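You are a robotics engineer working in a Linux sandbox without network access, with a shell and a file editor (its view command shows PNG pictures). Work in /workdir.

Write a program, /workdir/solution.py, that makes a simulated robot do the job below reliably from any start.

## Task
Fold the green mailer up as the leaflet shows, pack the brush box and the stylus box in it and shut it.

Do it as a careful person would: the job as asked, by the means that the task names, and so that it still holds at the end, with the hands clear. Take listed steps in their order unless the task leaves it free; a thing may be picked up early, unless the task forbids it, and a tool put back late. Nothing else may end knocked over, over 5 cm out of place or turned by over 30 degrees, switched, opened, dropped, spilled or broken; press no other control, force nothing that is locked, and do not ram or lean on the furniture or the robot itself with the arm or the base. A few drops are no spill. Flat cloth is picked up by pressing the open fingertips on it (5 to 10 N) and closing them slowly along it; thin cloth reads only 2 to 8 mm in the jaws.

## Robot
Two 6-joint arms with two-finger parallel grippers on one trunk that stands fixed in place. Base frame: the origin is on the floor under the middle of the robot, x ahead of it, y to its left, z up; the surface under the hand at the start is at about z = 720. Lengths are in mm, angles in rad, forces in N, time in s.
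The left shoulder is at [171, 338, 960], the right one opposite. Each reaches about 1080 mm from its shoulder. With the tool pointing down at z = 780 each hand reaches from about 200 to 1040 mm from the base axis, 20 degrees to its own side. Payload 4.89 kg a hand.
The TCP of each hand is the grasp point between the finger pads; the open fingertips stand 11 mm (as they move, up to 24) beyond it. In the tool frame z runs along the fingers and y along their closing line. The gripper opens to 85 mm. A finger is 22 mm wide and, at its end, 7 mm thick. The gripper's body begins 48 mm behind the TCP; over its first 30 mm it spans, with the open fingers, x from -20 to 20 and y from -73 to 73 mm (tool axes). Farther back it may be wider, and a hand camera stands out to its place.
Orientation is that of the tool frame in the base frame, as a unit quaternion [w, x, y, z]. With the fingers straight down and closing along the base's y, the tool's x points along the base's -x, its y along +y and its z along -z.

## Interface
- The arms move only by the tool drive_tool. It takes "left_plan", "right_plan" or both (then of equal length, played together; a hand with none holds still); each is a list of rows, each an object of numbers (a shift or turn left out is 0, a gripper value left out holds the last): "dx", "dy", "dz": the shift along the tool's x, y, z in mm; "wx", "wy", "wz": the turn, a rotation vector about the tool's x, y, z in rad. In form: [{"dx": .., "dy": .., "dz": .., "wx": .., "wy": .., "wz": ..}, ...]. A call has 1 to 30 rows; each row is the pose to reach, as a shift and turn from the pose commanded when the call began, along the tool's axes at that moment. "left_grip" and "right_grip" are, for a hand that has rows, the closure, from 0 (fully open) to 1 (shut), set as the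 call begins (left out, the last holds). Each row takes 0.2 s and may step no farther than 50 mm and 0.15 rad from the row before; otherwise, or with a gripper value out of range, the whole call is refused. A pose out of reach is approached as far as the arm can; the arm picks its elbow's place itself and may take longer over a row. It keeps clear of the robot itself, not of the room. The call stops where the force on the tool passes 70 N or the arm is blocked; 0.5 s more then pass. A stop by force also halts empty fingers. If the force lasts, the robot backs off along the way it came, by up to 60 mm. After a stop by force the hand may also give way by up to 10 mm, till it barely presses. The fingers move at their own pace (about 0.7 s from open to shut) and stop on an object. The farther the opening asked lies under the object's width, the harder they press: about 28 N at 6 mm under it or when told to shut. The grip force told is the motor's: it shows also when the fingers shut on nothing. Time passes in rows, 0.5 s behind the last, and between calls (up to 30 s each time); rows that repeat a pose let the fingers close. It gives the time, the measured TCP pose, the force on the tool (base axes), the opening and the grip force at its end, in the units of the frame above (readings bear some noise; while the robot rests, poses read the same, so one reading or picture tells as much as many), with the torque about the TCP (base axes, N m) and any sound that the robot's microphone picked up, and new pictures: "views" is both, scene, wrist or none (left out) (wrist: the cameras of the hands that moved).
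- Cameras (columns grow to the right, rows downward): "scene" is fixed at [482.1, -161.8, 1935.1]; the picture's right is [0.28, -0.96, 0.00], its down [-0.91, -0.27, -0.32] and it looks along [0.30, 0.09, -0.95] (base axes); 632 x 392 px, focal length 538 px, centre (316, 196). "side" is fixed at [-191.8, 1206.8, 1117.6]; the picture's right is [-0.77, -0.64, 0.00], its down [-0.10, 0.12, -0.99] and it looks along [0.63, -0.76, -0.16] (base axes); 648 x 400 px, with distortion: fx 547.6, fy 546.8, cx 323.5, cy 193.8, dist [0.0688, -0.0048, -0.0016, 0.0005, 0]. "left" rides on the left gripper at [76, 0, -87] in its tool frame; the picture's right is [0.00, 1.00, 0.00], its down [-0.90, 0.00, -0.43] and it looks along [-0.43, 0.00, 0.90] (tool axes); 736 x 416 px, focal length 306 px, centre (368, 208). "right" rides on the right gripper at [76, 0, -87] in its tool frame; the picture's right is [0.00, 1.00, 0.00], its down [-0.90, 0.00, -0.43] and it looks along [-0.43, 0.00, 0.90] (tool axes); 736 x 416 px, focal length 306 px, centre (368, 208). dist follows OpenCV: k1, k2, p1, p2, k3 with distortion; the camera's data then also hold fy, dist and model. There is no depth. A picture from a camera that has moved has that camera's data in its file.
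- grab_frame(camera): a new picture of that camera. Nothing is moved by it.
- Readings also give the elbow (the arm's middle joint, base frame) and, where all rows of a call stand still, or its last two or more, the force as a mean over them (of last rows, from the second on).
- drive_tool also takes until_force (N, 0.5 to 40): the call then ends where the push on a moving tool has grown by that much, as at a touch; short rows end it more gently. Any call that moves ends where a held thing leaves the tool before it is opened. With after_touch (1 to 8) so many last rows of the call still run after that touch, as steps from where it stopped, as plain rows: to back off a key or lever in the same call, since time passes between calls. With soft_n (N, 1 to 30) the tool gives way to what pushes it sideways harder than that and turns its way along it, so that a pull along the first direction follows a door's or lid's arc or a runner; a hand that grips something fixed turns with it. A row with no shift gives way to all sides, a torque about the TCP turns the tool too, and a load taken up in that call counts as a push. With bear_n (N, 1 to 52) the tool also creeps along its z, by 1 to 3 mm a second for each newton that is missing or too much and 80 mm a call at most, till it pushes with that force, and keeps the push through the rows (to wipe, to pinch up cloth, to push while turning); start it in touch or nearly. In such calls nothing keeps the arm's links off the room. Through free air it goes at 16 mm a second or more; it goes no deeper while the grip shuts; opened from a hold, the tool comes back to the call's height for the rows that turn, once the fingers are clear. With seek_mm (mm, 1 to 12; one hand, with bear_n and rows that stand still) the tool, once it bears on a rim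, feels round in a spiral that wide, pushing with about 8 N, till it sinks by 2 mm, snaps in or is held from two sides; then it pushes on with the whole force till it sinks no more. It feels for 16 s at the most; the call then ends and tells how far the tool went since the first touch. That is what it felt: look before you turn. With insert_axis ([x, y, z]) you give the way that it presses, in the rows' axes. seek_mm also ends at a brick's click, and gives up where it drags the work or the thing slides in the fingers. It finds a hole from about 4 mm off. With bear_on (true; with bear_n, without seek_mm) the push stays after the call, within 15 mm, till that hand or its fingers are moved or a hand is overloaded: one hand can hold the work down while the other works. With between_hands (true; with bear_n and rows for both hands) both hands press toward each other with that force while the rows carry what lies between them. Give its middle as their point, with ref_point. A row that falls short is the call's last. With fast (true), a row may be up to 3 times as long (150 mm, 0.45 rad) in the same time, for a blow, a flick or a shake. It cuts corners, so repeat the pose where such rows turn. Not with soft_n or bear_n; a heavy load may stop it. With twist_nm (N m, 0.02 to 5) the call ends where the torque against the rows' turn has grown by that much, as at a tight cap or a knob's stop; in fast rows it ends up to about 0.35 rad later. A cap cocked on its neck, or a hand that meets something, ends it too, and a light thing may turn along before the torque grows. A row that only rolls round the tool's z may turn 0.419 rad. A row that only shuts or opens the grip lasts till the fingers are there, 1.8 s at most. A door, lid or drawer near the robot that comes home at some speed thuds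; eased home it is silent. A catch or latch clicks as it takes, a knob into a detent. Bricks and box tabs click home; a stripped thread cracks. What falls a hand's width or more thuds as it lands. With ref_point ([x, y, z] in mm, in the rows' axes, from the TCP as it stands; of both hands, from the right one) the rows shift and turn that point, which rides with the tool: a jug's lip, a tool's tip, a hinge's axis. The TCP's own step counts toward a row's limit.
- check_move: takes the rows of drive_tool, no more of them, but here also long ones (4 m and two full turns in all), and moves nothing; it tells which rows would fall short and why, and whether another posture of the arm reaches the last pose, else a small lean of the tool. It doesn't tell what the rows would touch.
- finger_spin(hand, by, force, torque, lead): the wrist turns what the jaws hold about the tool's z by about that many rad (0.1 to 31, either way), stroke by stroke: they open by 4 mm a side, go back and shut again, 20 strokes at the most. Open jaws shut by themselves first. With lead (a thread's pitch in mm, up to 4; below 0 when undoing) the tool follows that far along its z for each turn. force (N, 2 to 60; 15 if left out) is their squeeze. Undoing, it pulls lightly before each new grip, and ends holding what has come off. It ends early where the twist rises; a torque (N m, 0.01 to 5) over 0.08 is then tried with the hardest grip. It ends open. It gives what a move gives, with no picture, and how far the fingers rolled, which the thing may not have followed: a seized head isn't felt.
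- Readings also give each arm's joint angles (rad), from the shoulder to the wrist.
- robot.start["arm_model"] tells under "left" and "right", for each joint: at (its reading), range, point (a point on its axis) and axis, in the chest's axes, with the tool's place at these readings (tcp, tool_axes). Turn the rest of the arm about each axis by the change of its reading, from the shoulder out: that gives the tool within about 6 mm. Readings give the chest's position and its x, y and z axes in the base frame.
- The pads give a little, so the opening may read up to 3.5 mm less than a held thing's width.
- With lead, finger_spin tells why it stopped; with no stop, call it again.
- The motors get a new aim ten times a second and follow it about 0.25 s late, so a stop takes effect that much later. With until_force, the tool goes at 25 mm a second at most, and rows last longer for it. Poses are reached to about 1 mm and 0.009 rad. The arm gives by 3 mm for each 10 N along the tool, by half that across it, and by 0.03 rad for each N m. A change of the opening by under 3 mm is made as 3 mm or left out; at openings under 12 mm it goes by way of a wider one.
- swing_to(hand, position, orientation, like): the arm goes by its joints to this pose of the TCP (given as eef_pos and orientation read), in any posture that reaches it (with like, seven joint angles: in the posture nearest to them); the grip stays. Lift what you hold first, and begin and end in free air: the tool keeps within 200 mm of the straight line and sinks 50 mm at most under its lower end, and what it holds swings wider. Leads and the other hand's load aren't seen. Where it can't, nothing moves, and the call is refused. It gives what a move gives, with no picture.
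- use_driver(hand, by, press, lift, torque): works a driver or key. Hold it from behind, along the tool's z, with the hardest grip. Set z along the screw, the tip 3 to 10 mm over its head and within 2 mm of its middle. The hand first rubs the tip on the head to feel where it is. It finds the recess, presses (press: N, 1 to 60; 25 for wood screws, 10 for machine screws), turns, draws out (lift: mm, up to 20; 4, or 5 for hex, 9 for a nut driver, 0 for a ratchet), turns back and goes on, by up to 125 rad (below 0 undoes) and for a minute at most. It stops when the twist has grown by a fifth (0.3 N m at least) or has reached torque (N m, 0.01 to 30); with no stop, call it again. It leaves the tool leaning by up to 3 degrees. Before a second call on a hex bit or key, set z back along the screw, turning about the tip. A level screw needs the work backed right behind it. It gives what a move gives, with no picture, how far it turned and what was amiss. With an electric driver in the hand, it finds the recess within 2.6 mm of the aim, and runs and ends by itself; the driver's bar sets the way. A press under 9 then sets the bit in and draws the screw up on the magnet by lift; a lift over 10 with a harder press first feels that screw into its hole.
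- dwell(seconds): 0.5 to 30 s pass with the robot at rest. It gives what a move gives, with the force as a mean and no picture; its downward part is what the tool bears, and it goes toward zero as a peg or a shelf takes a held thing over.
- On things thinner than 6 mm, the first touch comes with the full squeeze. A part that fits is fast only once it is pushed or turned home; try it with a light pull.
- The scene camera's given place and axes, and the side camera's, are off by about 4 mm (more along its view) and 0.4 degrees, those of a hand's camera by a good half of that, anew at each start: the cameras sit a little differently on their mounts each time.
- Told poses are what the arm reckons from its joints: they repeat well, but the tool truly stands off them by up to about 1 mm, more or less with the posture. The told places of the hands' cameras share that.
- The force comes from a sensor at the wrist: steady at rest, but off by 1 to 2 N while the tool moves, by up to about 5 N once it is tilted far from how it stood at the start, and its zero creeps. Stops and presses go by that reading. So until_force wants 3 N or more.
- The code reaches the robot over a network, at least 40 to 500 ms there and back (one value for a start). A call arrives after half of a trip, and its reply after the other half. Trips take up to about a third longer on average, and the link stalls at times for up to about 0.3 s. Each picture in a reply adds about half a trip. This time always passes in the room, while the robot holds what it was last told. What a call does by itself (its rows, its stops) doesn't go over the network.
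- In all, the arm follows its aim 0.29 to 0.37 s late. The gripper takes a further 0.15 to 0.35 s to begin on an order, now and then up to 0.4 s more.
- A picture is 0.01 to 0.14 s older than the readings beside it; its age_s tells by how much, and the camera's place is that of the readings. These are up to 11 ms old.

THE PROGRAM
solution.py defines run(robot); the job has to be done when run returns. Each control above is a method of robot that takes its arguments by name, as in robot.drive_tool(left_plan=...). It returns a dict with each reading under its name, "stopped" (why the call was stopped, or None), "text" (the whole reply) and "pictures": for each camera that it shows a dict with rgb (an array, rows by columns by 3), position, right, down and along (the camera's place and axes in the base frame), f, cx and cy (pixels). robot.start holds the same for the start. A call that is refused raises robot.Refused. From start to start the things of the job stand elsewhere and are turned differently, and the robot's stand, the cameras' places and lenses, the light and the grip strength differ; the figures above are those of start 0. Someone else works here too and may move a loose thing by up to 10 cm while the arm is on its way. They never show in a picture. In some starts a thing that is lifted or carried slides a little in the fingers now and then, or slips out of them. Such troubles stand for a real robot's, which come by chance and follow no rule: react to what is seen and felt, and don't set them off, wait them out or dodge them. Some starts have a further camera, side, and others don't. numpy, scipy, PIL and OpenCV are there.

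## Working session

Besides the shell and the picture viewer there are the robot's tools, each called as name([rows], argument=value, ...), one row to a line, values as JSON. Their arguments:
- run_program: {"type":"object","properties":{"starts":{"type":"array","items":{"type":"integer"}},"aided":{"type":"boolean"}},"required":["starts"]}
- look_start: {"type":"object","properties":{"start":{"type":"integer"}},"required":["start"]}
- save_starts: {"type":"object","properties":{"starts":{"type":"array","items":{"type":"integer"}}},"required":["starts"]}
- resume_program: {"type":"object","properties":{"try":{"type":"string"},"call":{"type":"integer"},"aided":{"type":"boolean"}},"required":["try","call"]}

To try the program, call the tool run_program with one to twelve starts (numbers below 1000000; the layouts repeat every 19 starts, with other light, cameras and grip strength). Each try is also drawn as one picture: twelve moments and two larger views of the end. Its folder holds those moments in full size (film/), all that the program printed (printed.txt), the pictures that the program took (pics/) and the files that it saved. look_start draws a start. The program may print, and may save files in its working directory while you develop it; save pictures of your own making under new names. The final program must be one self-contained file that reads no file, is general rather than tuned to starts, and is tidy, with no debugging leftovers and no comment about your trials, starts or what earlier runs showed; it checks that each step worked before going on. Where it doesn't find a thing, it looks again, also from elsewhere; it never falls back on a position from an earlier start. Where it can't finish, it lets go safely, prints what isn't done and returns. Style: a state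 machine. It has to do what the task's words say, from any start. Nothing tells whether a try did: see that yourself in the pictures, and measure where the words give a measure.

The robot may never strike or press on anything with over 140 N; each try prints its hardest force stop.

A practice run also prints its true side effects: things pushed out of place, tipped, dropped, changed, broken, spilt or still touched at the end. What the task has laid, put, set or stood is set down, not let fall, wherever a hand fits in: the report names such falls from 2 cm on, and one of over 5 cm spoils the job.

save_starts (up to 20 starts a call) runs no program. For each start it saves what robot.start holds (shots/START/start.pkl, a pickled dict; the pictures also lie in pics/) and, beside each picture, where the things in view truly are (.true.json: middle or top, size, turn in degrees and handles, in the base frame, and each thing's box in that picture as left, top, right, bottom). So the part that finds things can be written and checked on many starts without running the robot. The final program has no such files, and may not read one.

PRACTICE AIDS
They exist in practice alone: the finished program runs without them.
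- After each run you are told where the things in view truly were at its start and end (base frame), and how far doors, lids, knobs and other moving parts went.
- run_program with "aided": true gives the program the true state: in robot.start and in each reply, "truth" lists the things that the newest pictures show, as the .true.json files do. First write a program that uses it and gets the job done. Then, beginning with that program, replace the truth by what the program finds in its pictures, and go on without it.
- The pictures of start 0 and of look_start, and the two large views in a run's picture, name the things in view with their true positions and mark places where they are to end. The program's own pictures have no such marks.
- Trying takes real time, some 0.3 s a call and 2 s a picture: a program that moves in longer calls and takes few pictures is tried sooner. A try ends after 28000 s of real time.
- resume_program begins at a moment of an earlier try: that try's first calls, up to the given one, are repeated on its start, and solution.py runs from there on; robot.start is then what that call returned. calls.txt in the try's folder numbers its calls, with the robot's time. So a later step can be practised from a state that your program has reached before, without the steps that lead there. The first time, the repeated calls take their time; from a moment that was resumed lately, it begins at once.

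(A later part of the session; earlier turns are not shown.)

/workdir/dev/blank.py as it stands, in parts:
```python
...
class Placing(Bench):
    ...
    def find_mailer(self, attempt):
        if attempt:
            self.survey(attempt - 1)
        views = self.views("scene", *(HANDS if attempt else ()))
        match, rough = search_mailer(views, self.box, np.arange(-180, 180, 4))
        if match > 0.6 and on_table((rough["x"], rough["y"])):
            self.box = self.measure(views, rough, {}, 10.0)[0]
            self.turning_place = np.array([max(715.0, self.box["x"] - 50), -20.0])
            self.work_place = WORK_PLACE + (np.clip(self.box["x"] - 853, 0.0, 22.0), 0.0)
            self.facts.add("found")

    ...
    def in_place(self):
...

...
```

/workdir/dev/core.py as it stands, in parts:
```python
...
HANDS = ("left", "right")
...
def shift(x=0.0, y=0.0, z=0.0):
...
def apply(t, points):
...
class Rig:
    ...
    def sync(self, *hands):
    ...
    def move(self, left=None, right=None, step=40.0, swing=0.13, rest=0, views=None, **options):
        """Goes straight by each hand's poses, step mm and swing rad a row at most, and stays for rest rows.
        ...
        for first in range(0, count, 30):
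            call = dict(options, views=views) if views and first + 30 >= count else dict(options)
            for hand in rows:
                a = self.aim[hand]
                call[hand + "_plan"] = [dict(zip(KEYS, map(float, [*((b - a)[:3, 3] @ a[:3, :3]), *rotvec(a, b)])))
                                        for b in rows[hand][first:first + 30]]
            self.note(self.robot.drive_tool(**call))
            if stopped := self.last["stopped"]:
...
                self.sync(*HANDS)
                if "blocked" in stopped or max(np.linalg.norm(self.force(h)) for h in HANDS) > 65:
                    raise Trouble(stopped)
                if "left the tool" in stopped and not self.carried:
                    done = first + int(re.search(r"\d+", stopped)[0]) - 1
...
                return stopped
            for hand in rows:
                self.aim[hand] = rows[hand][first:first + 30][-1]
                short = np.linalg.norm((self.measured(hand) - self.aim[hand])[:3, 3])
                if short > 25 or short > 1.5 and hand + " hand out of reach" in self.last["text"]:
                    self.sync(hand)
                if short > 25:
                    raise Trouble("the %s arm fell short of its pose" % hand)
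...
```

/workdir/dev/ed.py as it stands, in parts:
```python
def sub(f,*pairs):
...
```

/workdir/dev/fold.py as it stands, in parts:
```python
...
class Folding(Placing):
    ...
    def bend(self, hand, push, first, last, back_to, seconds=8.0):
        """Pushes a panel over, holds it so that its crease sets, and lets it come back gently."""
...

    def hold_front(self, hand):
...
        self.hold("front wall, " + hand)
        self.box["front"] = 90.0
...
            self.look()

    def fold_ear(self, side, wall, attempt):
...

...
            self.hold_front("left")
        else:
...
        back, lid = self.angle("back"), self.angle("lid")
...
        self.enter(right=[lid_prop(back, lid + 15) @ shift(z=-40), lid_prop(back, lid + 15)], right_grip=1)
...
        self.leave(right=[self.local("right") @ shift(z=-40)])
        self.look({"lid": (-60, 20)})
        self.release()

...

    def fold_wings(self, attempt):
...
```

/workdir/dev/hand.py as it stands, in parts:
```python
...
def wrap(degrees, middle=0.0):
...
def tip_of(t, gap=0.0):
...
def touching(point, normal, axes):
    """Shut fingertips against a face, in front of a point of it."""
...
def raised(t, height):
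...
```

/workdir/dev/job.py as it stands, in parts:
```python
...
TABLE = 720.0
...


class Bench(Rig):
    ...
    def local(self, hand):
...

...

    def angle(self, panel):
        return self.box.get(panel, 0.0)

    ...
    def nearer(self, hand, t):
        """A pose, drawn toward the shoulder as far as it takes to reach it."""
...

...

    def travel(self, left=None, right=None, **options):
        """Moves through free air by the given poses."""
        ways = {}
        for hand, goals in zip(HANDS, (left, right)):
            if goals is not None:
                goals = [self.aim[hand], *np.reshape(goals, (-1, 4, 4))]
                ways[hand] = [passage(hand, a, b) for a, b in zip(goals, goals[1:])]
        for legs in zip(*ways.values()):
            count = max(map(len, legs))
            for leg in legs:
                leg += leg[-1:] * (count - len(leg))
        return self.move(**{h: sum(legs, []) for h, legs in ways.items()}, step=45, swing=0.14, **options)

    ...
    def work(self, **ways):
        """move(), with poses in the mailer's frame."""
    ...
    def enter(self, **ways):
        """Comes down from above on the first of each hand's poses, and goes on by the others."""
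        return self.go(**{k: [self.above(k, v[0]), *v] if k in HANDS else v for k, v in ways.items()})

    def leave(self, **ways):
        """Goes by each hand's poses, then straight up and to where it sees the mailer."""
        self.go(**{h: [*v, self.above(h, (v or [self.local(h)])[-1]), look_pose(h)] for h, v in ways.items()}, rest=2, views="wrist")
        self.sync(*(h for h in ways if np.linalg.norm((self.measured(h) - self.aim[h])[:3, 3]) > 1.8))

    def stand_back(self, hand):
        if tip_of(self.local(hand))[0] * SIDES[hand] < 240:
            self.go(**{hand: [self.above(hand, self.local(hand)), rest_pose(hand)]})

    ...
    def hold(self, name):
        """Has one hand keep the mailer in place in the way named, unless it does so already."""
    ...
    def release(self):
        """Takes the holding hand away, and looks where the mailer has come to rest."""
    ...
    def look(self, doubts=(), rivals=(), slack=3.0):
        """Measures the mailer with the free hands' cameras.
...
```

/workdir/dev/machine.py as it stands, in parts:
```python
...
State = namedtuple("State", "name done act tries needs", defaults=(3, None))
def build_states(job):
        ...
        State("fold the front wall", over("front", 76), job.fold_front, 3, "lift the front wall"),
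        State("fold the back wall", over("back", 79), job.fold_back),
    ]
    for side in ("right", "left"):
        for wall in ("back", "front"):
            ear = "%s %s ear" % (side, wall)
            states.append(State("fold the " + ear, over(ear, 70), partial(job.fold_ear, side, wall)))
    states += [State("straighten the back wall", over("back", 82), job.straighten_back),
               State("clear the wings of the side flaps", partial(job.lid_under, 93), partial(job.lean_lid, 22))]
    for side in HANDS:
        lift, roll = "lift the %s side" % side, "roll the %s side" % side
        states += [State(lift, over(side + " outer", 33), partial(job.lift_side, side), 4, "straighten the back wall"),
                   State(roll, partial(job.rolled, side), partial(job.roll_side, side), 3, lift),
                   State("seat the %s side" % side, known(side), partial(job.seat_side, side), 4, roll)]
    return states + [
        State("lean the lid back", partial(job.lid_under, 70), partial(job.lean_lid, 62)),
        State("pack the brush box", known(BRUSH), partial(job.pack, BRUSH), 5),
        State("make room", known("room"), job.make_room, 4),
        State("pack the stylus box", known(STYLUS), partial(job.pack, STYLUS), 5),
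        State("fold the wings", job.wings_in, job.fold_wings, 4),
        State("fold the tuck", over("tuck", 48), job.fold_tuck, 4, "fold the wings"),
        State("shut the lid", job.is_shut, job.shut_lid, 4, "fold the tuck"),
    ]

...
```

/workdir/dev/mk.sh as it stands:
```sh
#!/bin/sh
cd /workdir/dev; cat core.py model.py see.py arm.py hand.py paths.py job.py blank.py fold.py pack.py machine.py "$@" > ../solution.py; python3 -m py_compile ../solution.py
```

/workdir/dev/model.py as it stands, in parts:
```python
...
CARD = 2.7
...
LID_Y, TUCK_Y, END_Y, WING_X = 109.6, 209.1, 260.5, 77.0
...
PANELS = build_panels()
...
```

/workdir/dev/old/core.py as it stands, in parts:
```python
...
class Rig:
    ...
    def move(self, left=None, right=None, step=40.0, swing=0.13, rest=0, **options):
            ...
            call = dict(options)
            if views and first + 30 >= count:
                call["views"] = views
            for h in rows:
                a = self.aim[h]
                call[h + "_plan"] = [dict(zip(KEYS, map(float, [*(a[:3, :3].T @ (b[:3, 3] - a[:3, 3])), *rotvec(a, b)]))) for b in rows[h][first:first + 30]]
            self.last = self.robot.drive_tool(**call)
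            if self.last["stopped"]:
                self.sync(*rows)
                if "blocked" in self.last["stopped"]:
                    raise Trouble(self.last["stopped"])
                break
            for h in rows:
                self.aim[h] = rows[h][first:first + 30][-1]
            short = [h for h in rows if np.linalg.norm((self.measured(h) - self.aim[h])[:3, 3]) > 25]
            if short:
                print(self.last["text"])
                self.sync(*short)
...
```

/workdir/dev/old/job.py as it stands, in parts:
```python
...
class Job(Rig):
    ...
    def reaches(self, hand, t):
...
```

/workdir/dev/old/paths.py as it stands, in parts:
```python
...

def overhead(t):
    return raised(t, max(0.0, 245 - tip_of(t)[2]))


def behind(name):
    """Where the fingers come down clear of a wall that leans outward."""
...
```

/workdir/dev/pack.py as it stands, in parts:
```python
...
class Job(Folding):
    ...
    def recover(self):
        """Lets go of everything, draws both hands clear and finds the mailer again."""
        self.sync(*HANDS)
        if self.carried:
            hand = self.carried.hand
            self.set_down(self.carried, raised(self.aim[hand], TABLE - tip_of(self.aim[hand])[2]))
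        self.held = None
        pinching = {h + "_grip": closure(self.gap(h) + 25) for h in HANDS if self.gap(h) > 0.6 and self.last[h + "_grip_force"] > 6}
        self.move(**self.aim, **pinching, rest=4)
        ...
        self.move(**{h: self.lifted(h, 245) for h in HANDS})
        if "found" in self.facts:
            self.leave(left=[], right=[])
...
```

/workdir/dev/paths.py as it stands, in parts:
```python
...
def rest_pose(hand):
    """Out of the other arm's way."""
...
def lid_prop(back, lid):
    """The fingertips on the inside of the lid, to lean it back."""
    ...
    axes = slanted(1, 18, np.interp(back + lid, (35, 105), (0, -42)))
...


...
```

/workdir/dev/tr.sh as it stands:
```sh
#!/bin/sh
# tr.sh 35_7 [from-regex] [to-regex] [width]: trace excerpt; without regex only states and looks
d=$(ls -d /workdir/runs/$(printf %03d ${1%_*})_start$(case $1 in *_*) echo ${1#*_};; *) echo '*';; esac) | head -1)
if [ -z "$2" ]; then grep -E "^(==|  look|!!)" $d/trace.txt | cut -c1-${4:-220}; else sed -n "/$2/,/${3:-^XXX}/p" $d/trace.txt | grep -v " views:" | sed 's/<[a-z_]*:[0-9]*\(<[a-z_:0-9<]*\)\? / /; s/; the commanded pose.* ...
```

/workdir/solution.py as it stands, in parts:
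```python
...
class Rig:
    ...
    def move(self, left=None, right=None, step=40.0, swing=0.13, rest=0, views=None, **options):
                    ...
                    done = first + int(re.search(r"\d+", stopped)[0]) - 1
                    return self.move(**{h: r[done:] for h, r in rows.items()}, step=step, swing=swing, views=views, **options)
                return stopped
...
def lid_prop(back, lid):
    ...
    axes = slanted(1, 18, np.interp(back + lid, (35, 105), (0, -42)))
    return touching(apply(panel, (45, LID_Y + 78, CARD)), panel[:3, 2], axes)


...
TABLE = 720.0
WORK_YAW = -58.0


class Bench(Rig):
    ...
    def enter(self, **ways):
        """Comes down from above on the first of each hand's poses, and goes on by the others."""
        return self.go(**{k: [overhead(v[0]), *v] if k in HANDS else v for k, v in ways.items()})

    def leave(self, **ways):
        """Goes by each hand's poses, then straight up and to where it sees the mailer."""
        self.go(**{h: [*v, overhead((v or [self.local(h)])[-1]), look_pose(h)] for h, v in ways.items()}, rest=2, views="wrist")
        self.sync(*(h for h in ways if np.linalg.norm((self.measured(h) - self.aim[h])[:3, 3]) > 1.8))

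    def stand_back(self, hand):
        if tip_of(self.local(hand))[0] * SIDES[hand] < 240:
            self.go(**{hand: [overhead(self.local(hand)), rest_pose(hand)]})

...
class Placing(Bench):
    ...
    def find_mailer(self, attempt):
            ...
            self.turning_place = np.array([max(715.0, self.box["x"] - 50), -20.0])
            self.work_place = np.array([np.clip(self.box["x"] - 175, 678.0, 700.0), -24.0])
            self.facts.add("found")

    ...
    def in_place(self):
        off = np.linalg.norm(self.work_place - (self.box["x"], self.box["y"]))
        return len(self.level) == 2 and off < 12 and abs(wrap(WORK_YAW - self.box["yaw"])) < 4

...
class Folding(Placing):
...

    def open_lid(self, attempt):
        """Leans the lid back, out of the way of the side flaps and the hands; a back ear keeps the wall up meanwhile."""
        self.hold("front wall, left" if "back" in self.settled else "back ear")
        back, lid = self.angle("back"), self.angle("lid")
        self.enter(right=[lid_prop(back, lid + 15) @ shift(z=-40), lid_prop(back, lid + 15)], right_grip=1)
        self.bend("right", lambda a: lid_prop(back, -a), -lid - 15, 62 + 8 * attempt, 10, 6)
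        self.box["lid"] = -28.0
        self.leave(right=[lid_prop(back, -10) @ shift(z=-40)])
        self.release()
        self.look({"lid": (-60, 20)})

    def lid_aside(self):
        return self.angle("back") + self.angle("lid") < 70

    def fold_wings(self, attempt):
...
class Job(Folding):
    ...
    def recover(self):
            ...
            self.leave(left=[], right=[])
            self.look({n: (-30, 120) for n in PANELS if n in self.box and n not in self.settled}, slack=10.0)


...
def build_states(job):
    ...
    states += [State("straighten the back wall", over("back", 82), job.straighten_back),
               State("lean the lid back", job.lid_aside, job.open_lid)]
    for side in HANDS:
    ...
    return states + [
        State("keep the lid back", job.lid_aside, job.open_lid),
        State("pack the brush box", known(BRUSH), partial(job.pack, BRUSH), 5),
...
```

```bash
cd /workdir/dev && cat ed.py && python3 - <<'EOF'
exec(open('ed.py').read())
sub('core.py',
('''                self.sync(*rows)
                if "blocked"''','''                wanted = dict(self.aim)
                self.sync(*HANDS)
                if "blocked"'''),
('''                    return self.move(**{h: r[done:] for h, r in rows.items()}, step=step, swing=swing, views=views, **options)''',
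 '''                    wanted.update({h: r[done:] for h, r in rows.items()})
                    return self.move(**wanted, step=step, swing=swing, views=views, **options)'''))
sub('job.py',
('''WORK_YAW = -58.0
''','''WORK_PLACE, WORK_YAW = np.array([678.0, -24.0]), -58.0
'''),
('''    def travel(self''','''    def above(self, hand, t):
        """High over a pose in the mailer's frame, or as near to that as the arm reaches."""
        floor = self.floor(hand)
        return np.linalg.inv(floor) @ self.nearer(hand, floor @ raised(t, max(0.0, 245 - tip_of(t)[2])))

    def travel(self'''),
('[overhead(v[0]), *v]','[self.above(k, v[0]), *v]'),
('overhead((v or [self.local(h)])[-1])','self.above(h, (v or [self.local(h)])[-1])'),
('[overhead(self.local(hand)), rest_pose(hand)]','[self.above(hand, self.local(hand)), rest_pose(hand)]'),
('''    def angle(self, panel):''','''    def off_from(self, place):
        """How far the mailer is from a working place, in mm and in degrees."""
        return np.linalg.norm(place - (self.box["x"], self.box["y"])), abs(wrap(WORK_YAW - self.box["yaw"]))

    def angle(self, panel):'''))
sub('paths.py',
('''def overhead(t):
    return raised(t, max(0.0, 245 - tip_of(t)[2]))


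''',''),
('''    return touching(apply(panel, (45, LID_Y + 78, CARD)), panel[:3, 2], axes)''','''    return touching(apply(panel, (20, LID_Y + 78, CARD)), panel[:3, 2], axes)'''))
sub('blank.py',
('''np.array([np.clip(self.box["x"] - 175, 678.0, 700.0), -24.0])''','''WORK_PLACE + (np.clip(self.box["x"] - 853, 0.0, 22.0), 0.0)'''),
('''        off = np.linalg.norm(self.work_place - (self.box["x"], self.box["y"]))
        return len(self.level) == 2 and off < 12 and abs(wrap(WORK_YAW - self.box["yaw"])) < 4''','''        off, turned = self.off_from(self.work_place)
        return len(self.level) == 2 and off < 12 and turned < 4'''))
sub('fold.py',
('''    def hold_front(self, hand):
        self.hold("front wall, " + hand)
        self.box["front"] = 90.0
''','''    def hold_front(self, hand):
        """Pinches the front wall, and by it slides the mailer back to where the other hand works best."""
        self.hold("front wall, " + hand)
        self.box["front"] = 90.0
        place = self.work_place if hand == "right" and "left" not in self.facts else WORK_PLACE
        off, turned = self.off_from(place)
        if off > 7 or turned > 3:
            t = self.local(hand)
            self.box.update(x=place[0], y=place[1], yaw=WORK_YAW)
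            self.work(**{hand: t}, step=8, swing=0.04, rest=2)
            self.look()
'''),
('''    def open_lid(self, attempt):
        """Leans the lid back, out of the way of the side flaps and the hands; a back ear keeps the wall up meanwhile."""
        self.hold("front wall, left" if "back" in self.settled else "back ear")
        back, lid = self.angle("back"), self.angle("lid")
        self.enter(right=[lid_prop(back, lid + 15) @ shift(z=-40), lid_prop(back, lid + 15)], right_grip=1)
        self.bend("right", lambda a: lid_prop(back, -a), -lid - 15, 62 + 8 * attempt, 10, 6)
        self.box["lid"] = -28.0
        self.leave(right=[lid_prop(back, -10) @ shift(z=-40)])
        self.release()
        self.look({"lid": (-60, 20)})

    def lid_aside(self):
        return self.angle("back") + self.angle("lid") < 70
''','''    def lean_lid(self, degrees, attempt):
        """Bends the lid back by that much beyond the wall; till the sides stand, a back ear keeps the wall up meanwhile."""
        if "back" in self.settled:
            self.hold_front("left")
        else:
            self.hold("back ear")
        back, lid = self.angle("back"), self.angle("lid")
        last = degrees + 8 * attempt
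        self.enter(right=[lid_prop(back, lid + 15) @ shift(z=-40), lid_prop(back, lid + 15)], right_grip=1)
        self.bend("right", lambda a: lid_prop(back, -a), -lid - 15, last, 0.6 * last - 25, 6)
        self.box["lid"] = 6 - 0.6 * last
        self.leave(right=[self.local("right") @ shift(z=-40)])
        self.look({"lid": (-60, 20)})
        self.release()

    def lid_under(self, degrees):
        return self.angle("back") + self.angle("lid") < degrees
'''))
sub('machine.py',
('''State("lean the lid back", job.lid_aside, job.open_lid)''','''State("clear the wings of the side flaps", partial(job.lid_under, 93), partial(job.lean_lid, 22))'''),
('''State("keep the lid back", job.lid_aside, job.open_lid)''','''State("lean the lid back", partial(job.lid_under, 70), partial(job.lean_lid, 62))'''))
sub('pack.py',
('''            self.look({n: (-30, 120) for n in PANELS if n in self.box and n not in self.settled}, slack=10.0)''',
 '''            upright = {n for n in PANELS if ("front" in n or "back" in n) and self.angle(n) > 70}
            self.look({n: (-40, 120) for n in PANELS if n in self.box and n not in self.settled | upright}, slack=10.0)'''))
EOF
cat fake.py | head -30; for s in 7 3; do timeout 250 python3 dry.py $s 2>&1 | cut -c1-230 > /tmp/dry$s.txt & done; wait; cat /tmp/dry7.txt; echo; cat /tmp/dry3.txt
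```

```text
def sub(f,*pairs):
    f='/workdir/dev/'+f;p=open(f).read()
    for a,b in pairs:
        assert p.count(a)==1,(f,a,p.count(a))
        p=p.replace(a,b)
    open(f,'w').write(p)
# kinematic stand-in for the robot: records every row, checks reach and clearances
import pickle,sys
from scipy.spatial import ConvexHull,cKDTree
_pts={}
def gripper_points(gap):
    k=round(gap)
    if k not in _pts:
        P=[];N=[]
        for i,part in enumerate(gripper_parts(gap)):
            H=ConvexHull(part);sp=2.5 if i<10 and i%5<3 else 6
            for a,b,c in part[H.simplices]:
                n=int(max(np.linalg.norm(a-b),np.linalg.norm(a-c),np.linalg.norm(b-c))/sp)+1
                u,v=np.meshgrid(np.arange(n+1)/n,np.arange(n+1)/n);m=u+v<=1+1e-9
                q=a+u[m,None]*(b-a)+v[m,None]*(c-a);P.append(q);N+=[i]*len(q)
        P=np.vstack(P);_,ix=np.unique(np.round(P/2),axis=0,return_index=True);_pts[k]=(P[ix],np.array(N)[ix])
    return _pts[k]
PART=['pad','back','foll','link','inlink']*2+['palm','body','wrist','block','cam','brk']
PD=[cv2.distanceTransform((~m).astype('u1'),cv2.DIST_L2,5)/2 for m in PANEL_MASKS]
def clear(T,gap,angles,lim=8):
    """T in the mailer frame; returns {panel:(distance,part)}"""
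    P,N=gripper_points(gap);P=apply(T,P);out={}
    i=P[:,2].argmin()
    if P[i,2]<lim:out['table']=(P[i,2],PART[N[i]])
    for (n,t),D in zip(panel_poses(angles).items(),PD):
        q=(P-t[:3,3])@t[:3,:3];c=np.clip(q[:,:2]*2+600.5,0,1199).astype(int)
        d=np.hypot(D[c[:,1],c[:,0]],np.maximum(abs(q[:,2]-MID)-MID,0));i=d.argmin()
        if d[i]<lim:
            parts=sorted({PART[j] for j in N[d<max(d[i]+0.5,1.5)]});out[n]=(d[i],'+'.join(parts))
    return out
def hh(Ta,ga,Tb,gb):
place the blank call 10 place_blank rows 30: {HH: (19, block/block, 13)}
lift the lid call 23 right: forearm end at 832
lift the lid call 27 right: forearm end at 832
lift the lid call 30 right: forearm end at 832
fold the front wall call 49: arms (20, 3, 3, 13)
fold the front wall call 50: arms (25, 3, 3, 0)
fold the front wall call 51 leave<fold_wall<fold_front rows 20: {(r, front): (0, pad, 0)}
roll the left side call 106 enter<roll_side rows 16: {(l, left inner): (0, back+pad, 15)}
roll the right side call 138 enter<roll_side rows 16: {(r, right inner): (0, back+pad, 15)}
the mailer is folded, packed and shut
dry 7 219 calls 724 s

lift the lid call 23 right: forearm end at 832
lift the lid call 27 right: forearm end at 832
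lift the lid call 30 right: forearm end at 832
fold the front wall call 49: arms (20, 3, 3, 13)
fold the front wall call 50: arms (25, 3, 3, 0)
fold the front wall call 51 leave<fold_wall<fold_front rows 20: {(r, front): (0, pad, 0)}
roll the left side call 107 enter<roll_side rows 16: {(l, left inner): (0, back+pad, 15)}
roll the right side call 140 enter<roll_side rows 16: {(r, right inner): (0, back+pad, 15)}
the mailer is folded, packed and shut
dry 3 242 calls 775 s
```

```bash
cd /workdir/dev && ./mk.sh log.py r240.py && grep -c . ../solution.py
```

```text
1471
```

resume_program(try="030_start7", call=240, aided=true)

```text
start 7: the program ran to its end; ended at 873 s after 119 calls; force stops 0; side effects: none; picture: runs/040_start7/film.png
truly, at the start (base frame, mm): green mailer middle [826.0, -2.0, 721.0], turned 91.0 degrees; brush box middle [947.0, -244.0, 729.0], turned 63.0 degrees; green mailer inside top [822.0, -2.0, 723.0], turned 91.0 degrees; stylus box middle [931.0, 276.0, 729.0], turned -68.0 degrees; green mailer left lid wing middle [667.0, -102.0, 721.0], turned to 0.0 degrees (shut 90.0, open 0.0); green mailer left inner wall middle [828.0, -183.0, 721.0], turned to -0.0 degrees (shut 90.0, open 0.0); green mailer left back ear middle [748.0, -110.0, 721.0], turned to 0.0 degrees (shut 90.0, open 0.0); green mailer left wall top middle [827.0, -152.0, 721.0], turned to -0.0 degrees (shut 90.0, open 0.0); green mailer left outer wall middle [827.0, -119.0, 721.0], turned to -0.0 degrees (shut 90.0, open 0.0); green mailer right lid wing middle [665.0, 94.0, 721.0], turned to 0.0 degrees (shut 90.0, open 0.0); green mailer right inner wall middle [823.0, 180.0, 721.0], turned to -0.0 degrees (shut 90.0, open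 0.0); green mailer lid middle [666.0, -4.0, 721.0], turned to -0.0 degrees (shut 90.0, open 0.0); green mailer right back ear middle [745.0, 105.0, 721.0], turned to 0.0 degrees (shut 90.0, open 0.0); green mailer tuck flap middle [591.0, -5.0, 721.0], turned to -0.0 degrees (shut 90.0, open 0.0); green mailer right wall top middle [824.0, 148.0, 721.0], turned to -0.0 degrees (shut 90.0, open 0.0); green mailer back wall middle [745.0, -3.0, 721.0], turned to -0.0 degrees (shut 90.0, open 0.0)
truly, at the end (base frame, mm): green mailer middle [660.0, -38.0, 721.0], turned -60.0 degrees; brush box middle [688.0, -25.0, 732.0], turned 120.0 degrees; stylus box middle [640.0, -53.0, 732.0], turned -59.0 degrees; green mailer right wall top middle [702.0, -112.0, 780.0], turned to 90.4 degrees (shut 90.0, open 0.0); green mailer left wall top middle [617.0, 36.0, 779.0], turned to 91.5 degrees (shut 90.0, open 0.0); green mailer right front ear middle [676.0, -127.0, 749.0], turned to 89.4 degrees (shut 90.0, open 0.0); green mailer right lid wing middle [699.0, -105.0, 756.0], turned to 88.9 degrees (shut 90.0, open 0.0); green mailer left lid wing middle [622.0, 30.0, 756.0], turned to 88.9 degrees (shut 90.0, open 0.0); green mailer right outer wall middle [704.0, -115.0, 751.0], turned to 89.5 degrees (shut 90.0, open 0.0); green mailer right inner wall middle [700.0, -109.0, 751.0], turned to 88.9 degrees (shut 90.0, open 0.0); green mailer left outer wall middle [616.0, 39.0, 751.0], turned to 89.5 degrees (shut 90.0, open 0.0); green mailer left inner wall middle [619.0, 32.0, 751.0], turned to 87.8 degrees (shut 90.0, open 0.0); green mailer lid middle [660.0, -38.0, 777.0], turned to 91.5 degrees (shut 90.0, open 0.0); green mailer front wall middle [615.0,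 -64.0, 750.0], turned to 89.3 degrees (shut 90.0, open 0.0); green mailer tuck flap middle [617.0, -62.0, 749.0], turned to 88.1 degrees (shut 90.0, open 0.0); green mailer back wall middle [704.0, -13.0, 751.0], turned to 91.2 degrees (shut 90.0, open 0.0)
truly, parts that move: green mailer left lid wing turns from 90 (shut) to 0 (open) degrees: 0 at the start, -0.2 to 92.1 on the way, 88.9 at the end; green mailer left inner wall turns from 90 (shut) to 0 (open) degrees: -0 at the start, -0 to 87.8 on the way, 87.8 at the end; green mailer left back ear turns from 90 (shut) to 0 (open) degrees: 0 at the start, 0 to 89.4 on the way, 89.4 at the end; green mailer left wall top turns from 90 (shut) to 0 (open) degrees: -0 at the start, -0 to 92.8 on the way, 91.5 at the end; green mailer left outer wall turns from 90 (shut) to 0 (open) degrees: -0 at the start, -0 to 89.5 on the way, 89.5 at the end; green mailer right lid wing turns from 90 (shut) to 0 (open) degrees: 0 at the start, 0 to 93.1 on the way, 88.9 at the end; green mailer right inner wall turns from 90 (shut) to 0 (open) degrees: -0 at the start, -0 to 90.2 on the way, 88.9 at the end; green mailer lid turns from 90 (shut) to 0 (open) degrees: -0 at the start, -56.4 to 91.5 on the way, 91.5 at the end
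not done: shut the lid
t873 fmax25 repeats: {'make room': 2, 'shut the lid': 4}
```

```bash
cd /workdir/dev && ./tr.sh 40
```

```text
  look(0.1s) 241: lid=12(+1) tuck=-0(-1) lt=93(-3) li=86(+4) x=683(+0.2) y=-16(-0.7) yaw=-52(-0.3)
== lean the lid back #1 call 241 t557
  look(0.1s) 246: lid=12(+1) tuck=-0(-0) lt=93(-3) li=86(+4) x=678(-0.6) y=-25(+0.6) yaw=-58(-0.4)
  look(0.1s) 251: lid=-32(-0) lt=93(-3) li=86(+4) x=678(-0.8) y=-25(+0.2) yaw=-58(-0.1) tuck=?(-0)
  look(0.1s) 254: lid=-32(+1) tuck=-0(-0) lt=93(-3) li=86(+4) x=677(+0.1) y=-24(-0.3) yaw=-58(-0.2)
== pack the brush box #1 call 254 t591
  look(0.1s) 271: lid=-32(-0) tuck=-0(+1) lt=93(-3) x=677(-0.5) y=-25(-0.5) yaw=-58(+0.0) brush[-0.6 13.5 12.7] y179 t0
== make room #1 call 271 t624
  look(0.1s) 278: lid=-31(+0) tuck=-0(-0) lt=93(-3) x=676(-0.9) y=-25(-0.4) yaw=-58(+0.2) brush[-0.5 25.6 12.7] y179 t0
== make room #2 call 278 t638
  look(0.1s) 281: lid=-31(+0) tuck=-0(-1) lt=93(-3) x=676(-0.7) y=-25(-0.4) yaw=-58(+0.2) brush[-0.5 25.6 12.7] y179 t0
== pack the stylus box #1 call 281 t642
  look(0.1s) 298: lid=-31(+1) tuck=-0(-1) lt=93(-3) li=86(+4) x=676(+0.2) y=-25(-0.3) yaw=-58(-0.0) brush[-0.4 25.6 12.7] y179 t0 stylus[ -1.3 -19.6  12.7] y0 t0
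== fold the wings #1 call 298 t679
  look(1.5s) 309: lid=34(+4) tuck=-0(-5) lw=86(+0) rw=86(-4) x=676(+0.5) y=-29(+0.2) yaw=-59(-0.3) brush[ 2.5 31.7 12.7] y181 t0 stylus[  3.4 -24.9  12.7] y2 t0
== fold the tuck #1 call 309 t717
  look(0.8s) 318: lid=40(+3) tuck=67(+2) lw=87(-55) rw=87(-5) x=673(-0.3) y=-31(+0.2) yaw=-59(-0.8) brush[ 2.3 30.7 12.7] y180 t0 stylus[  3.6 -25.9  12.7] y1 t0
== shut the lid #1 call 318 t751
  look(0.1s) 327: lid=82(+10) tuck=97(-7) lw=89(-56) rw=89(-6) x=673(-0.3) y=-31(-0.6) yaw=-59(-0.3) brush[ 2.4 31.1 12.7] y180 t0 stylus[  3.8 -25.5  12.7] y1 t0
  look(0.4s) 328: lid=82(+1) tuck=97(-8) lw=89(-56) rw=89(-6) x=673(-0.3) y=-31(-0.7) yaw=-59(-0.3) brush[ 2.4 31.1 12.7] y180 t0 stylus[  3.8 -25.5  12.7] y1 t0
== shut the lid #2 call 328 t781
  look(0.1s) 336: lid=92(+1) tuck=88(+2) lw=89(-56) rw=89(-6) x=669(-0.9) y=-33(-0.9) yaw=-59(-0.3) brush[ 2.1 31.4 12.7] y180 t0 stylus[  3.5 -25.2  12.7] y1 t0
  look(0.5s) 337: lid=92(-7) tuck=88(+1) lw=89(-55) rw=89(-6) x=669(-0.9) y=-33(-1.1) yaw=-59(-0.4) brush[ 2.1 31.4 12.7] y180 t0 stylus[  3.5 -25.2  12.7] y1 t0
== shut the lid #3 call 337 t810
  look(0.1s) 345: lid=92(+1) tuck=88(+2) lw=89(-55) rw=89(-6) x=664(-0.8) y=-36(-1.0) yaw=-60(-0.4) brush[ 2.7 31.9 12.7] y180 t0 stylus[  3.  -25.   12.7] y2 t0
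  look(0.4s) 346: lid=92(-8) tuck=88(+1) lw=89(-54) rw=89(-6) x=664(-0.9) y=-36(-1.1) yaw=-60(-0.4) brush[ 2.7 31.9 12.7] y180 t0 stylus[  3.  -25.   12.7] y2 t0
== shut the lid #4 call 346 t838
  look(0.1s) 354: lid=92(+1) tuck=88(+2) lw=89(-54) rw=89(-6) x=659(-1.0) y=-38(-0.7) yaw=-60(-0.4) brush[ 2.7 31.6 12.7] y180 t0 stylus[  3.  -24.   12.7] y1 t0
  look(0.4s) 355: lid=92(-7) tuck=88(+1) lw=89(-53) rw=89(-6) x=659(-1.0) y=-38(-0.8) yaw=-60(-0.5) brush[ 2.7 31.6 12.7] y180 t0 stylus[  3.  -24.   12.7] y1 t0
  look(2.3s) 359: lid=92(-7) tuck=88(+1) lw=89(-18) rw=89(-18) x=659(-0.5) y=-38(-1.1) yaw=-60(-0.5) brush[ 2.7 31.6 12.7] y180 t0 stylus[  3.  -24.   12.7] y1 t0
```

View /workdir/runs/040_start7/film.png

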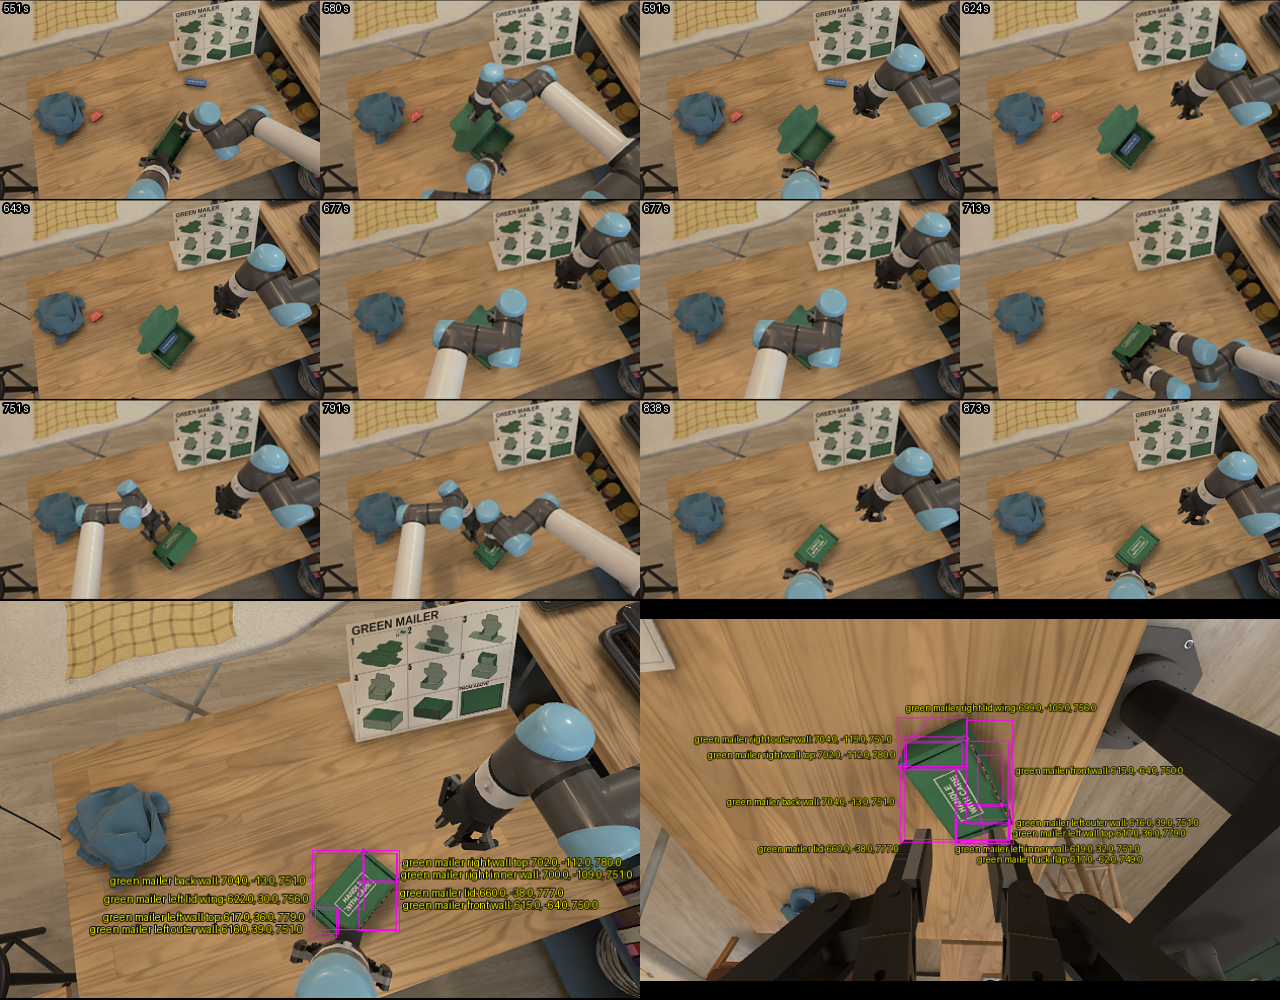

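```bash
cd /workdir/dev && cat tr.sh; ./tr.sh 40 "== fold the wings" "== shut the lid #3" 260
```

```text
#!/bin/sh
# tr.sh 35_7 [from-regex] [to-regex] [width]: trace excerpt; without regex only states and looks
d=$(ls -d /workdir/runs/$(printf %03d ${1%_*})_start$(case $1 in *_*) echo ${1#*_};; *) echo '*';; esac) | head -1)
if [ -z "$2" ]; then grep -E "^(==|  look|!!)" $d/trace.txt | cut -c1-${4:-220}; else sed -n "/$2/,/${3:-^XXX}/p" $d/trace.txt | grep -v " views:" | sed 's/<[a-z_]*:[0-9]*\(<[a-z_:0-9<]*\)\? / /; s/; the commanded pose.*//; s/stopped in //' | cut -c1-${4:-200}; fi
== fold the wings #1 call 298 t679
299 t682.3 enter:919 L10 p[-106.    85.7  114.8] f[-0.2 -0.3  1.3] g37.5 R10 p[105.1  84.8 114.8] f[ 0.3 -0.2  0.3] g38.1
300 t685.1 fold_wings:1331 L6 p[-105.8   50.2  124.6] f[ 0.1 -0.3  1. ] g37.5 R6 p[105.3  49.7 123.2] f[ 0.7  0.  -0.1] g38.1
301 t687.8 fold_wings:1333 L7 p[-105.2   50.2  126. ] f[-0.1 -0.9  5.1] g2.8 R7 p[105.6  50.1 123.4] f[0.9 0.5 3.2] g2.8
302 t689.1 fold_wings:1336 L3 p[-105.3   50.4  125.5] f[-0.6  0.3 10.7] g2.8 R3 p[105.5  50.1 122.8] f[0.6 1.4 6.9] g3.1
303 t693.5 fold_wings:1337 L18 p[-77.   23.2 123. ] f[-2.7 -0.3  8. ] g2.8 R18 p[ 75.8  21.7 120.6] f[-0.2  0.2  3.5] g3.1
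304 t697.6 fold_wings:1338 L17 p[-76.  -17.6  71.3] f[ 3.  -2.4  9.5] g3.1 R17 p[ 76.2 -17.6  68.4] f[0.2 0.7 1.2] g3.1
305 t706.2 fold_wings:1339 L0 p[-76.  -17.6  71. ] f[ 2.6 -2.5  9.3] g3.1
306 t707.9 fold_wings:1340 L5 p[-76.3 -12.9  86. ] f[ 2.7 -3.9 -0.4] g3.1 R5 p[ 75.9 -12.2  85.5] f[-0.1  2.2 -2.4] g3.1
307 t709.2 fold_wings:1342 L3 p[-78.2 -12.1  86.6] f[ 5.2 -4.2 -0.9] g3.1 R3 p[ 77.7 -12.2  85.2] f[-2.6  1.7 -0.9] g3.1
308 t713.1 fold_wings:1343 L6 p[-78.1 -13.6  88.1] f[ 1.6 -1.7  0.8] g44.0 R6 p[ 77.8 -13.8  87.8] f[ 1.3  0.  -2. ] g44.0
309 t717.2 leave:923 L17 p[-135.5  -66.2  291.9] f[ 0.1 -0.4  0.3] g44.0 R17 p[135.4 -66.6 292. ] f[ 0.5 -0.8 -0.9] g44.0
  look(1.5s) 309: lid=34(+4) tuck=-0(-5) lw=86(+0) rw=86(-4) x=676(+0.5) y=-29(+0.2) yaw=-59(-0.3) brush[ 2.5 31.7 12.7] y181 t0 stylus[  3.4 -24.9  12.7] y2 t0
== fold the tuck #1 call 309 t717
310 t724.4 enter:919 L24 p[-0.7 68.7 45.3] f[-0.8  1.   2.5] g70.1
311 t725.7 hold:958 L3 p[-0.7 58.3 45. ] f[-1.1  1.2  2.1] g70.1
312 t729.6 enter:919 R16 p[ -3.7 -61.5 183.8] f[ 0.  -0.7  0.5] g0.0
313 t731.3 fold_tuck:1361 L0 p[-0.9 59.7 45.1] f[-0.2  5.   1. ] g70.1 R5 p[ -3.6 -52.1 180.8] f[ 1.3 -7.   8.9] g0.0
314 t732.7 fold_tuck:1361 L0 p[-0.8 60.4 45. ] f[0.3 7.3 0.6] g70.1 R3 p[ -3.5 -51.  180.9] f[-0.  -8.2 11.2] g0.0
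315 t738.8 fold_tuck:1365 L0 p[-0.8 58.8 45.3] f[-1.5  3.8  2.8] g70.1 R27 p[ -4.1 -49.3  67.4] f[ 0.6 -2.8 -0.4] g0.0
316 t744.4 fold_tuck:1366 L0 p[-0.9 58.7 45.3] f[-1.7  3.7  2.8] g70.1
317 t746.7 fold_tuck:1367 R8 p[ -4.4 -98.3 112.6] f[ 0.4 -0.3  0. ] g0.0
318 t750.6 leave:923 R16 p[134.7 -66.5 290.2] f[ 0.2 -0.3 -1.1] g0.0
  look(0.8s) 318: lid=40(+3) tuck=67(+2) lw=87(-55) rw=87(-5) x=673(-0.3) y=-31(+0.2) yaw=-59(-0.8) brush[ 2.3 30.7 12.7] y180 t0 stylus[  3.6 -25.9  12.7] y1 t0
== shut the lid #1 call 318 t751
319 t754.0 enter:919 R8 p[ -0.2 -29.  152. ] f[ 1.2  0.2 -0.7] g27.9
320 t758.5 shut_lid:1380 R19 p[ -0.3 -27.3  78.7] f[ 1.  -2.7  1.6] g29.1
321 t761.3 shut_lid:1381 R9 p[ -0.2 -29.4  90.2] f[ 0.2 -0.3  1.4] g27.9
322 t765.6 shut_lid:1386 R18 p[ -0.1 -33.6  68.3] f[-1.2 -4.5 24.6] g31.3
323 t771.2 shut_lid:1387 L0 p[-1.6 61.4 45.6] f[-1.   3.7  1.6] g70.1 R0 p[ -0.2 -33.7  68.2] f[ 0.4 -3.3 23.9] g30.7
324 t772.3 leave:923 R11 p[ -0.2 -34.2 152.4] f[ 0.3  0.1 -0.4] g27.9 STOP row 3 (right hand): the held thing left the tool
325 t774.9 leave:923 L9 p[-0.4 61.5 45.8] f[-1.3  0.6  2.1] g70.1 R9 p[134.5 -65.4 290.4] f[ 0.1 -0.2 -0.9] g27.9
326 t780.9 leave:923 L26 p[-136.6  -66.1  297.6] f[-0.4 -0.   0.6] g70.1
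  look(0.1s) 327: lid=82(+10) tuck=97(-7) lw=89(-56) rw=89(-6) x=673(-0.3) y=-31(-0.6) yaw=-59(-0.3) brush[ 2.4 31.1 12.7] y180 t0 stylus[  3.8 -25.5  12.7] y1 t0
  look(0.4s) 328: lid=82(+1) tuck=97(-8) lw=89(-56) rw=89(-6) x=673(-0.3) y=-31(-0.7) yaw=-59(-0.3) brush[ 2.4 31.1 12.7] y180 t0 stylus[  3.8 -25.5  12.7] y1 t0
== shut the lid #2 call 328 t781
329 t787.4 enter:919 L24 p[-0.4 69.4 46.4] f[-1.4  0.9  2.2] g70.1
330 t788.7 hold:958 L3 p[ 0.1 58.1 46.3] f[-1.6  1.3  1.8] g70.1
331 t791.5 enter:919 R9 p[ -0.1 -30.5  85.1] f[ 0.1 -0.6  0.7] g27.9
332 t795.0 shut_lid:1386 R14 p[ -0.1 -33.8  57.8] f[ 0.6 -1.1  3.2] g28.5
333 t800.6 shut_lid:1387 R0 p[ -0.1 -33.8  57.7] f[ 0.3 -1.   3.9] g28.5
334 t803.5 leave:923 R11 p[135.4 -65.6 290.3] f[ 0.5  0.3 -1.1] g27.9
335 t809.5 leave:923 L26 p[-136.7  -66.7  297.3] f[-1.  -0.2  0.3] g70.1
  look(0.1s) 336: lid=92(+1) tuck=88(+2) lw=89(-56) rw=89(-6) x=669(-0.9) y=-33(-0.9) yaw=-59(-0.3) brush[ 2.1 31.4 12.7] y180 t0 stylus[  3.5 -25.2  12.7] y1 t0
  look(0.5s) 337: lid=92(-7) tuck=88(+1) lw=89(-55) rw=89(-6) x=669(-0.9) y=-33(-1.1) yaw=-59(-0.4) brush[ 2.1 31.4 12.7] y180 t0 stylus[  3.5 -25.2  12.7] y1 t0
== shut the lid #3 call 337 t810
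```

```bash
cd /workdir/dev && ./tr.sh 40 "== lean" "== fold the wings" 200
```

```text
== lean the lid back #1 call 241 t557
242 t560.1 enter:919 L11 p[-34.3 -52.   31.9] f[-1.8 -0.1  1.1] g30.1
243 t562.8 hold:951 L7 p[-34.  -52.   31.4] f[-1.7  0.1  0.8] g2.8
244 t563.9 hold:954 L2 p[-33.9 -51.9  31.4] f[-2.5 -0.3  7.1] g2.8
245 t565.7 hold_front:1233 L5 p[-32.8 -52.4  31.2] f[-2.6 -0.4  6.1] g2.8
  look(0.1s) 246: lid=12(+1) tuck=-0(-0) lt=93(-3) li=86(+4) x=678(-0.6) y=-25(+0.6) yaw=-58(-0.4)
247 t569.4 enter:919 L0 p[-32.4 -51.8  31. ] f[-2.3  0.3  6.1] g2.8 R14 p[ 20.    5.2 123.1] f[ 1.3 -0.5 -1.5] g0.0
248 t573.7 bend:1177 L0 p[-32.3 -51.1  30.9] f[-1.1  1.8  4.7] g2.8 R18 p[ 20.2 116.8 101.7] f[-0.3 -2.3  1. ] g0.0
249 t580.3 bend:1178 L0 p[-32.7 -51.   30.6] f[-1.9  1.3  5.5] g2.8
250 t582.5 bend:1179 L0 p[-32.7 -51.4  30.6] f[-0.1  0.8  5.4] g2.8 R7 p[ 20.4  58.4 137.7] f[ 1.3 -0.5 -1.3] g0.0
251 t585.8 leave:923 L0 p[-32.7 -51.6  30.5] f[-3.3 -0.1  4.9] g2.8 R13 p[134.3 -66.8 289.9] f[ 0.2  0.2 -1.1] g0.0
  look(0.1s) 251: lid=-32(-0) lt=93(-3) li=86(+4) x=678(-0.8) y=-25(+0.2) yaw=-58(-0.1) tuck=?(-0)
252 t587.7 release:965 L5 p[-34.2 -52.2  32.4] f[-1.5  0.4  0.3] g30.1
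253 t590.9 leave:923 L12 p[-135.4  -66.   290.4] f[-0.2 -0.3  0.4] g30.1
  look(0.1s) 254: lid=-32(+1) tuck=-0(-0) lt=93(-3) li=86(+4) x=677(+0.1) y=-24(-0.3) yaw=-58(-0.2)
== pack the brush box #1 call 254 t591
256 t595.7 approach:1444<<genexpr>:1460 R13 p[333.  111.6 112.4] f[ 0.4 -0.3 -0.5] g56.1
257 t597.3 approach:1444<<genexpr>:1460 R4 p[329.8 112.4  45.2] f[ 0.8 -0.1 -0.2] g56.1
258 t598.4 take:1463 R1 p[330.  112.6  37.6] f[ 0.4 -0.6 -0.3] g56.1
259 t600.3 take:1464 R6 p[329.6 112.1   7.6] f[ 0.5 -0.5 -0.2] g56.1
260 t602.8 take:1466 R6 p[329.6 112.1   4.6] f[ 0.3 -0.4 -0.4] g35.6
261 t604.7 carry:1474 R6 p[330.  112.3  43.7] f[ 0.8 -0.4 -0.9] g35.6
262 t606.0 pack:1530 L3 p[-135.6  -66.3  290.4] f[-0.3 -0.3  0.2] g30.1
263 t607.7 stand_back:928 L4 p[-265.5  -66.3  290.4] f[-0.2 -0.5  0.7] g30.1
264 t612.4 carry:1474 R20 p[-0.2 -1.8 93. ] f[ 0.8  0.2 -1. ] g35.6
265 t614.3 carry:1474 R6 p[-0.3  8.1 35.9] f[ 0.4 -0.  -0.9] g35.6
266 t616.1 set_down:1483 R5 p[-0.1 11.5 16.1] f[ 0.8 -0.1 -0.8] g35.6
267 t618.4 set_down:1484 R6 p[-0.1 11.3 16.8] f[ 0.7 -0.1 -0.5] g41.9
268 t620.5 pack:1539 R7 p[  0.5  -7.4 125.3] f[ 0.8  0.2 -1.1] g41.9
269 t622.0 peek:1510 R4 p[-25.2 -12.2 202.1] f[ 0.5 -0.1 -0.5] g41.9
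270 t624.3 leave:923 R7 p[135.6 -67.  292.1] f[ 0.3 -0.4 -1.1] g41.9
  look(0.1s) 271: lid=-32(-0) tuck=-0(+1) lt=93(-3) x=677(-0.5) y=-25(-0.5) yaw=-58(+0.0) brush[-0.6 13.5 12.7] y179 t0
== make room #1 call 271 t624
272 t626.7 peek:1510 R7 p[-25.2 -12.5 201.6] f[ 0.9 -0.1 -0.6] g41.9
273 t628.5 make_room:1554 R2 p[  0.1 -25.1 125.4] f[0.  0.  0.2] g0.0
274 t629.7 make_room:1555 R2 p[  0.9 -25.7  45.2] f[ 0.2 -0.   0. ] g0.0
275 t633.0 make_room:1556 R13 p[ 0.4 -4.2  8.4] f[ 0.4 -0.3 -0.3] g0.0
276 t635.2 make_room:1557 R7 p[  0.4 -11.6 117.9] f[ 0.7 -0.4 -0.8] g0.0
277 t637.7 leave:923 R9 p[135.1 -66.5 289.9] f[ 0.6  0.2 -1.1] g0.0
  look(0.1s) 278: lid=-31(+0) tuck=-0(-0) lt=93(-3) x=676(-0.9) y=-25(-0.4) yaw=-58(+0.2) brush[-0.5 25.6 12.7] y179 t0
== make room #2 call 278 t638
279 t640.1 peek:1510 R7 p[-24.8 -12.4 199.6] f[ 0.6 -0.3 -0.1] g0.0
280 t642.4 leave:923 R7 p[135.1 -66.1 289.7] f[ 0.4 -0.5 -0.7] g0.0
  look(0.1s) 281: lid=-31(+0) tuck=-0(-1) lt=93(-3) x=676(-0.7) y=-25(-0.4) yaw=-58(+0.2) brush[-0.5 25.6 12.7] y179 t0
== pack the stylus box #1 call 281 t642
283 t648.2 approach:1444<<genexpr>:1460 L19 p[-115.9  371.1  113.8] f[ 0.6 -0.7  0.8] g74.7
284 t649.9 approach:1444<<genexpr>:1460 L4 p[-121.6  375.    46.9] f[ 0.2 -0.   0.9] g74.7
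285 t650.9 take:1463 L1 p[-121.4  374.9   38.8] f[ 0.  -0.7  0.9] g74.7
286 t652.8 take:1464 L6 p[-121.2  375.3    9.4] f[0.4 0.  1.2] g74.7
287 t655.3 take:1466 L6 p[-121.2  375.2    4.1] f[0.1 0.  1.8] g54.2
288 t657.2 carry:1474 L6 p[-121.3  374.7   43.9] f[-0.3 -0.4  0.3] g54.2
289 t658.6 pack:1530 R3 p[134.9 -66.2 289.8] f[ 0.4 -0.6 -0.4] g0.0
290 t660.2 stand_back:928 R4 p[265.3 -66.7 289.8] f[ 0.8 -0.4 -0.5] g0.0
291 t665.3 carry:1474 L22 p[ -0.4 -20.7  86.2] f[-0.2 -0.6  0.7] g54.2
292 t667.3 carry:1474 L6 p[ -0.9 -20.7  28. ] f[-0.  -0.8  1.3] g54.2
293 t669.0 set_down:1483 L5 p[ -1.  -20.6   7.4] f[ 0.3 -0.3  1.5] g54.2
294 t671.3 set_down:1484 L6 p[ -1.  -20.6   8.9] f[ 0.5 -0.3  1.4] g60.8
295 t673.4 pack:1539 L7 p[ -0.7 -20.2 119.2] f[ 0.3 -0.5  0.4] g60.8
296 t677.0 peek:1510 L14 p[ 24.4 -12.  204.3] f[ 0.1 -0.6  0.6] g60.8
297 t679.2 leave:923 L7 p[-136.5  -66.5  295. ] f[-0.8 -0.6  0.6] g60.8
  look(0.1s) 298: lid=-31(+1) tuck=-0(-1) lt=93(-3) li=86(+4) x=676(+0.2) y=-25(-0.3) yaw=-58(-0.0) brush[-0.4 25.6 12.7] y179 t0 stylus[ -1.3 -19.6  12.7] y0 t0
== fold the wings #1 call 298 t679
```

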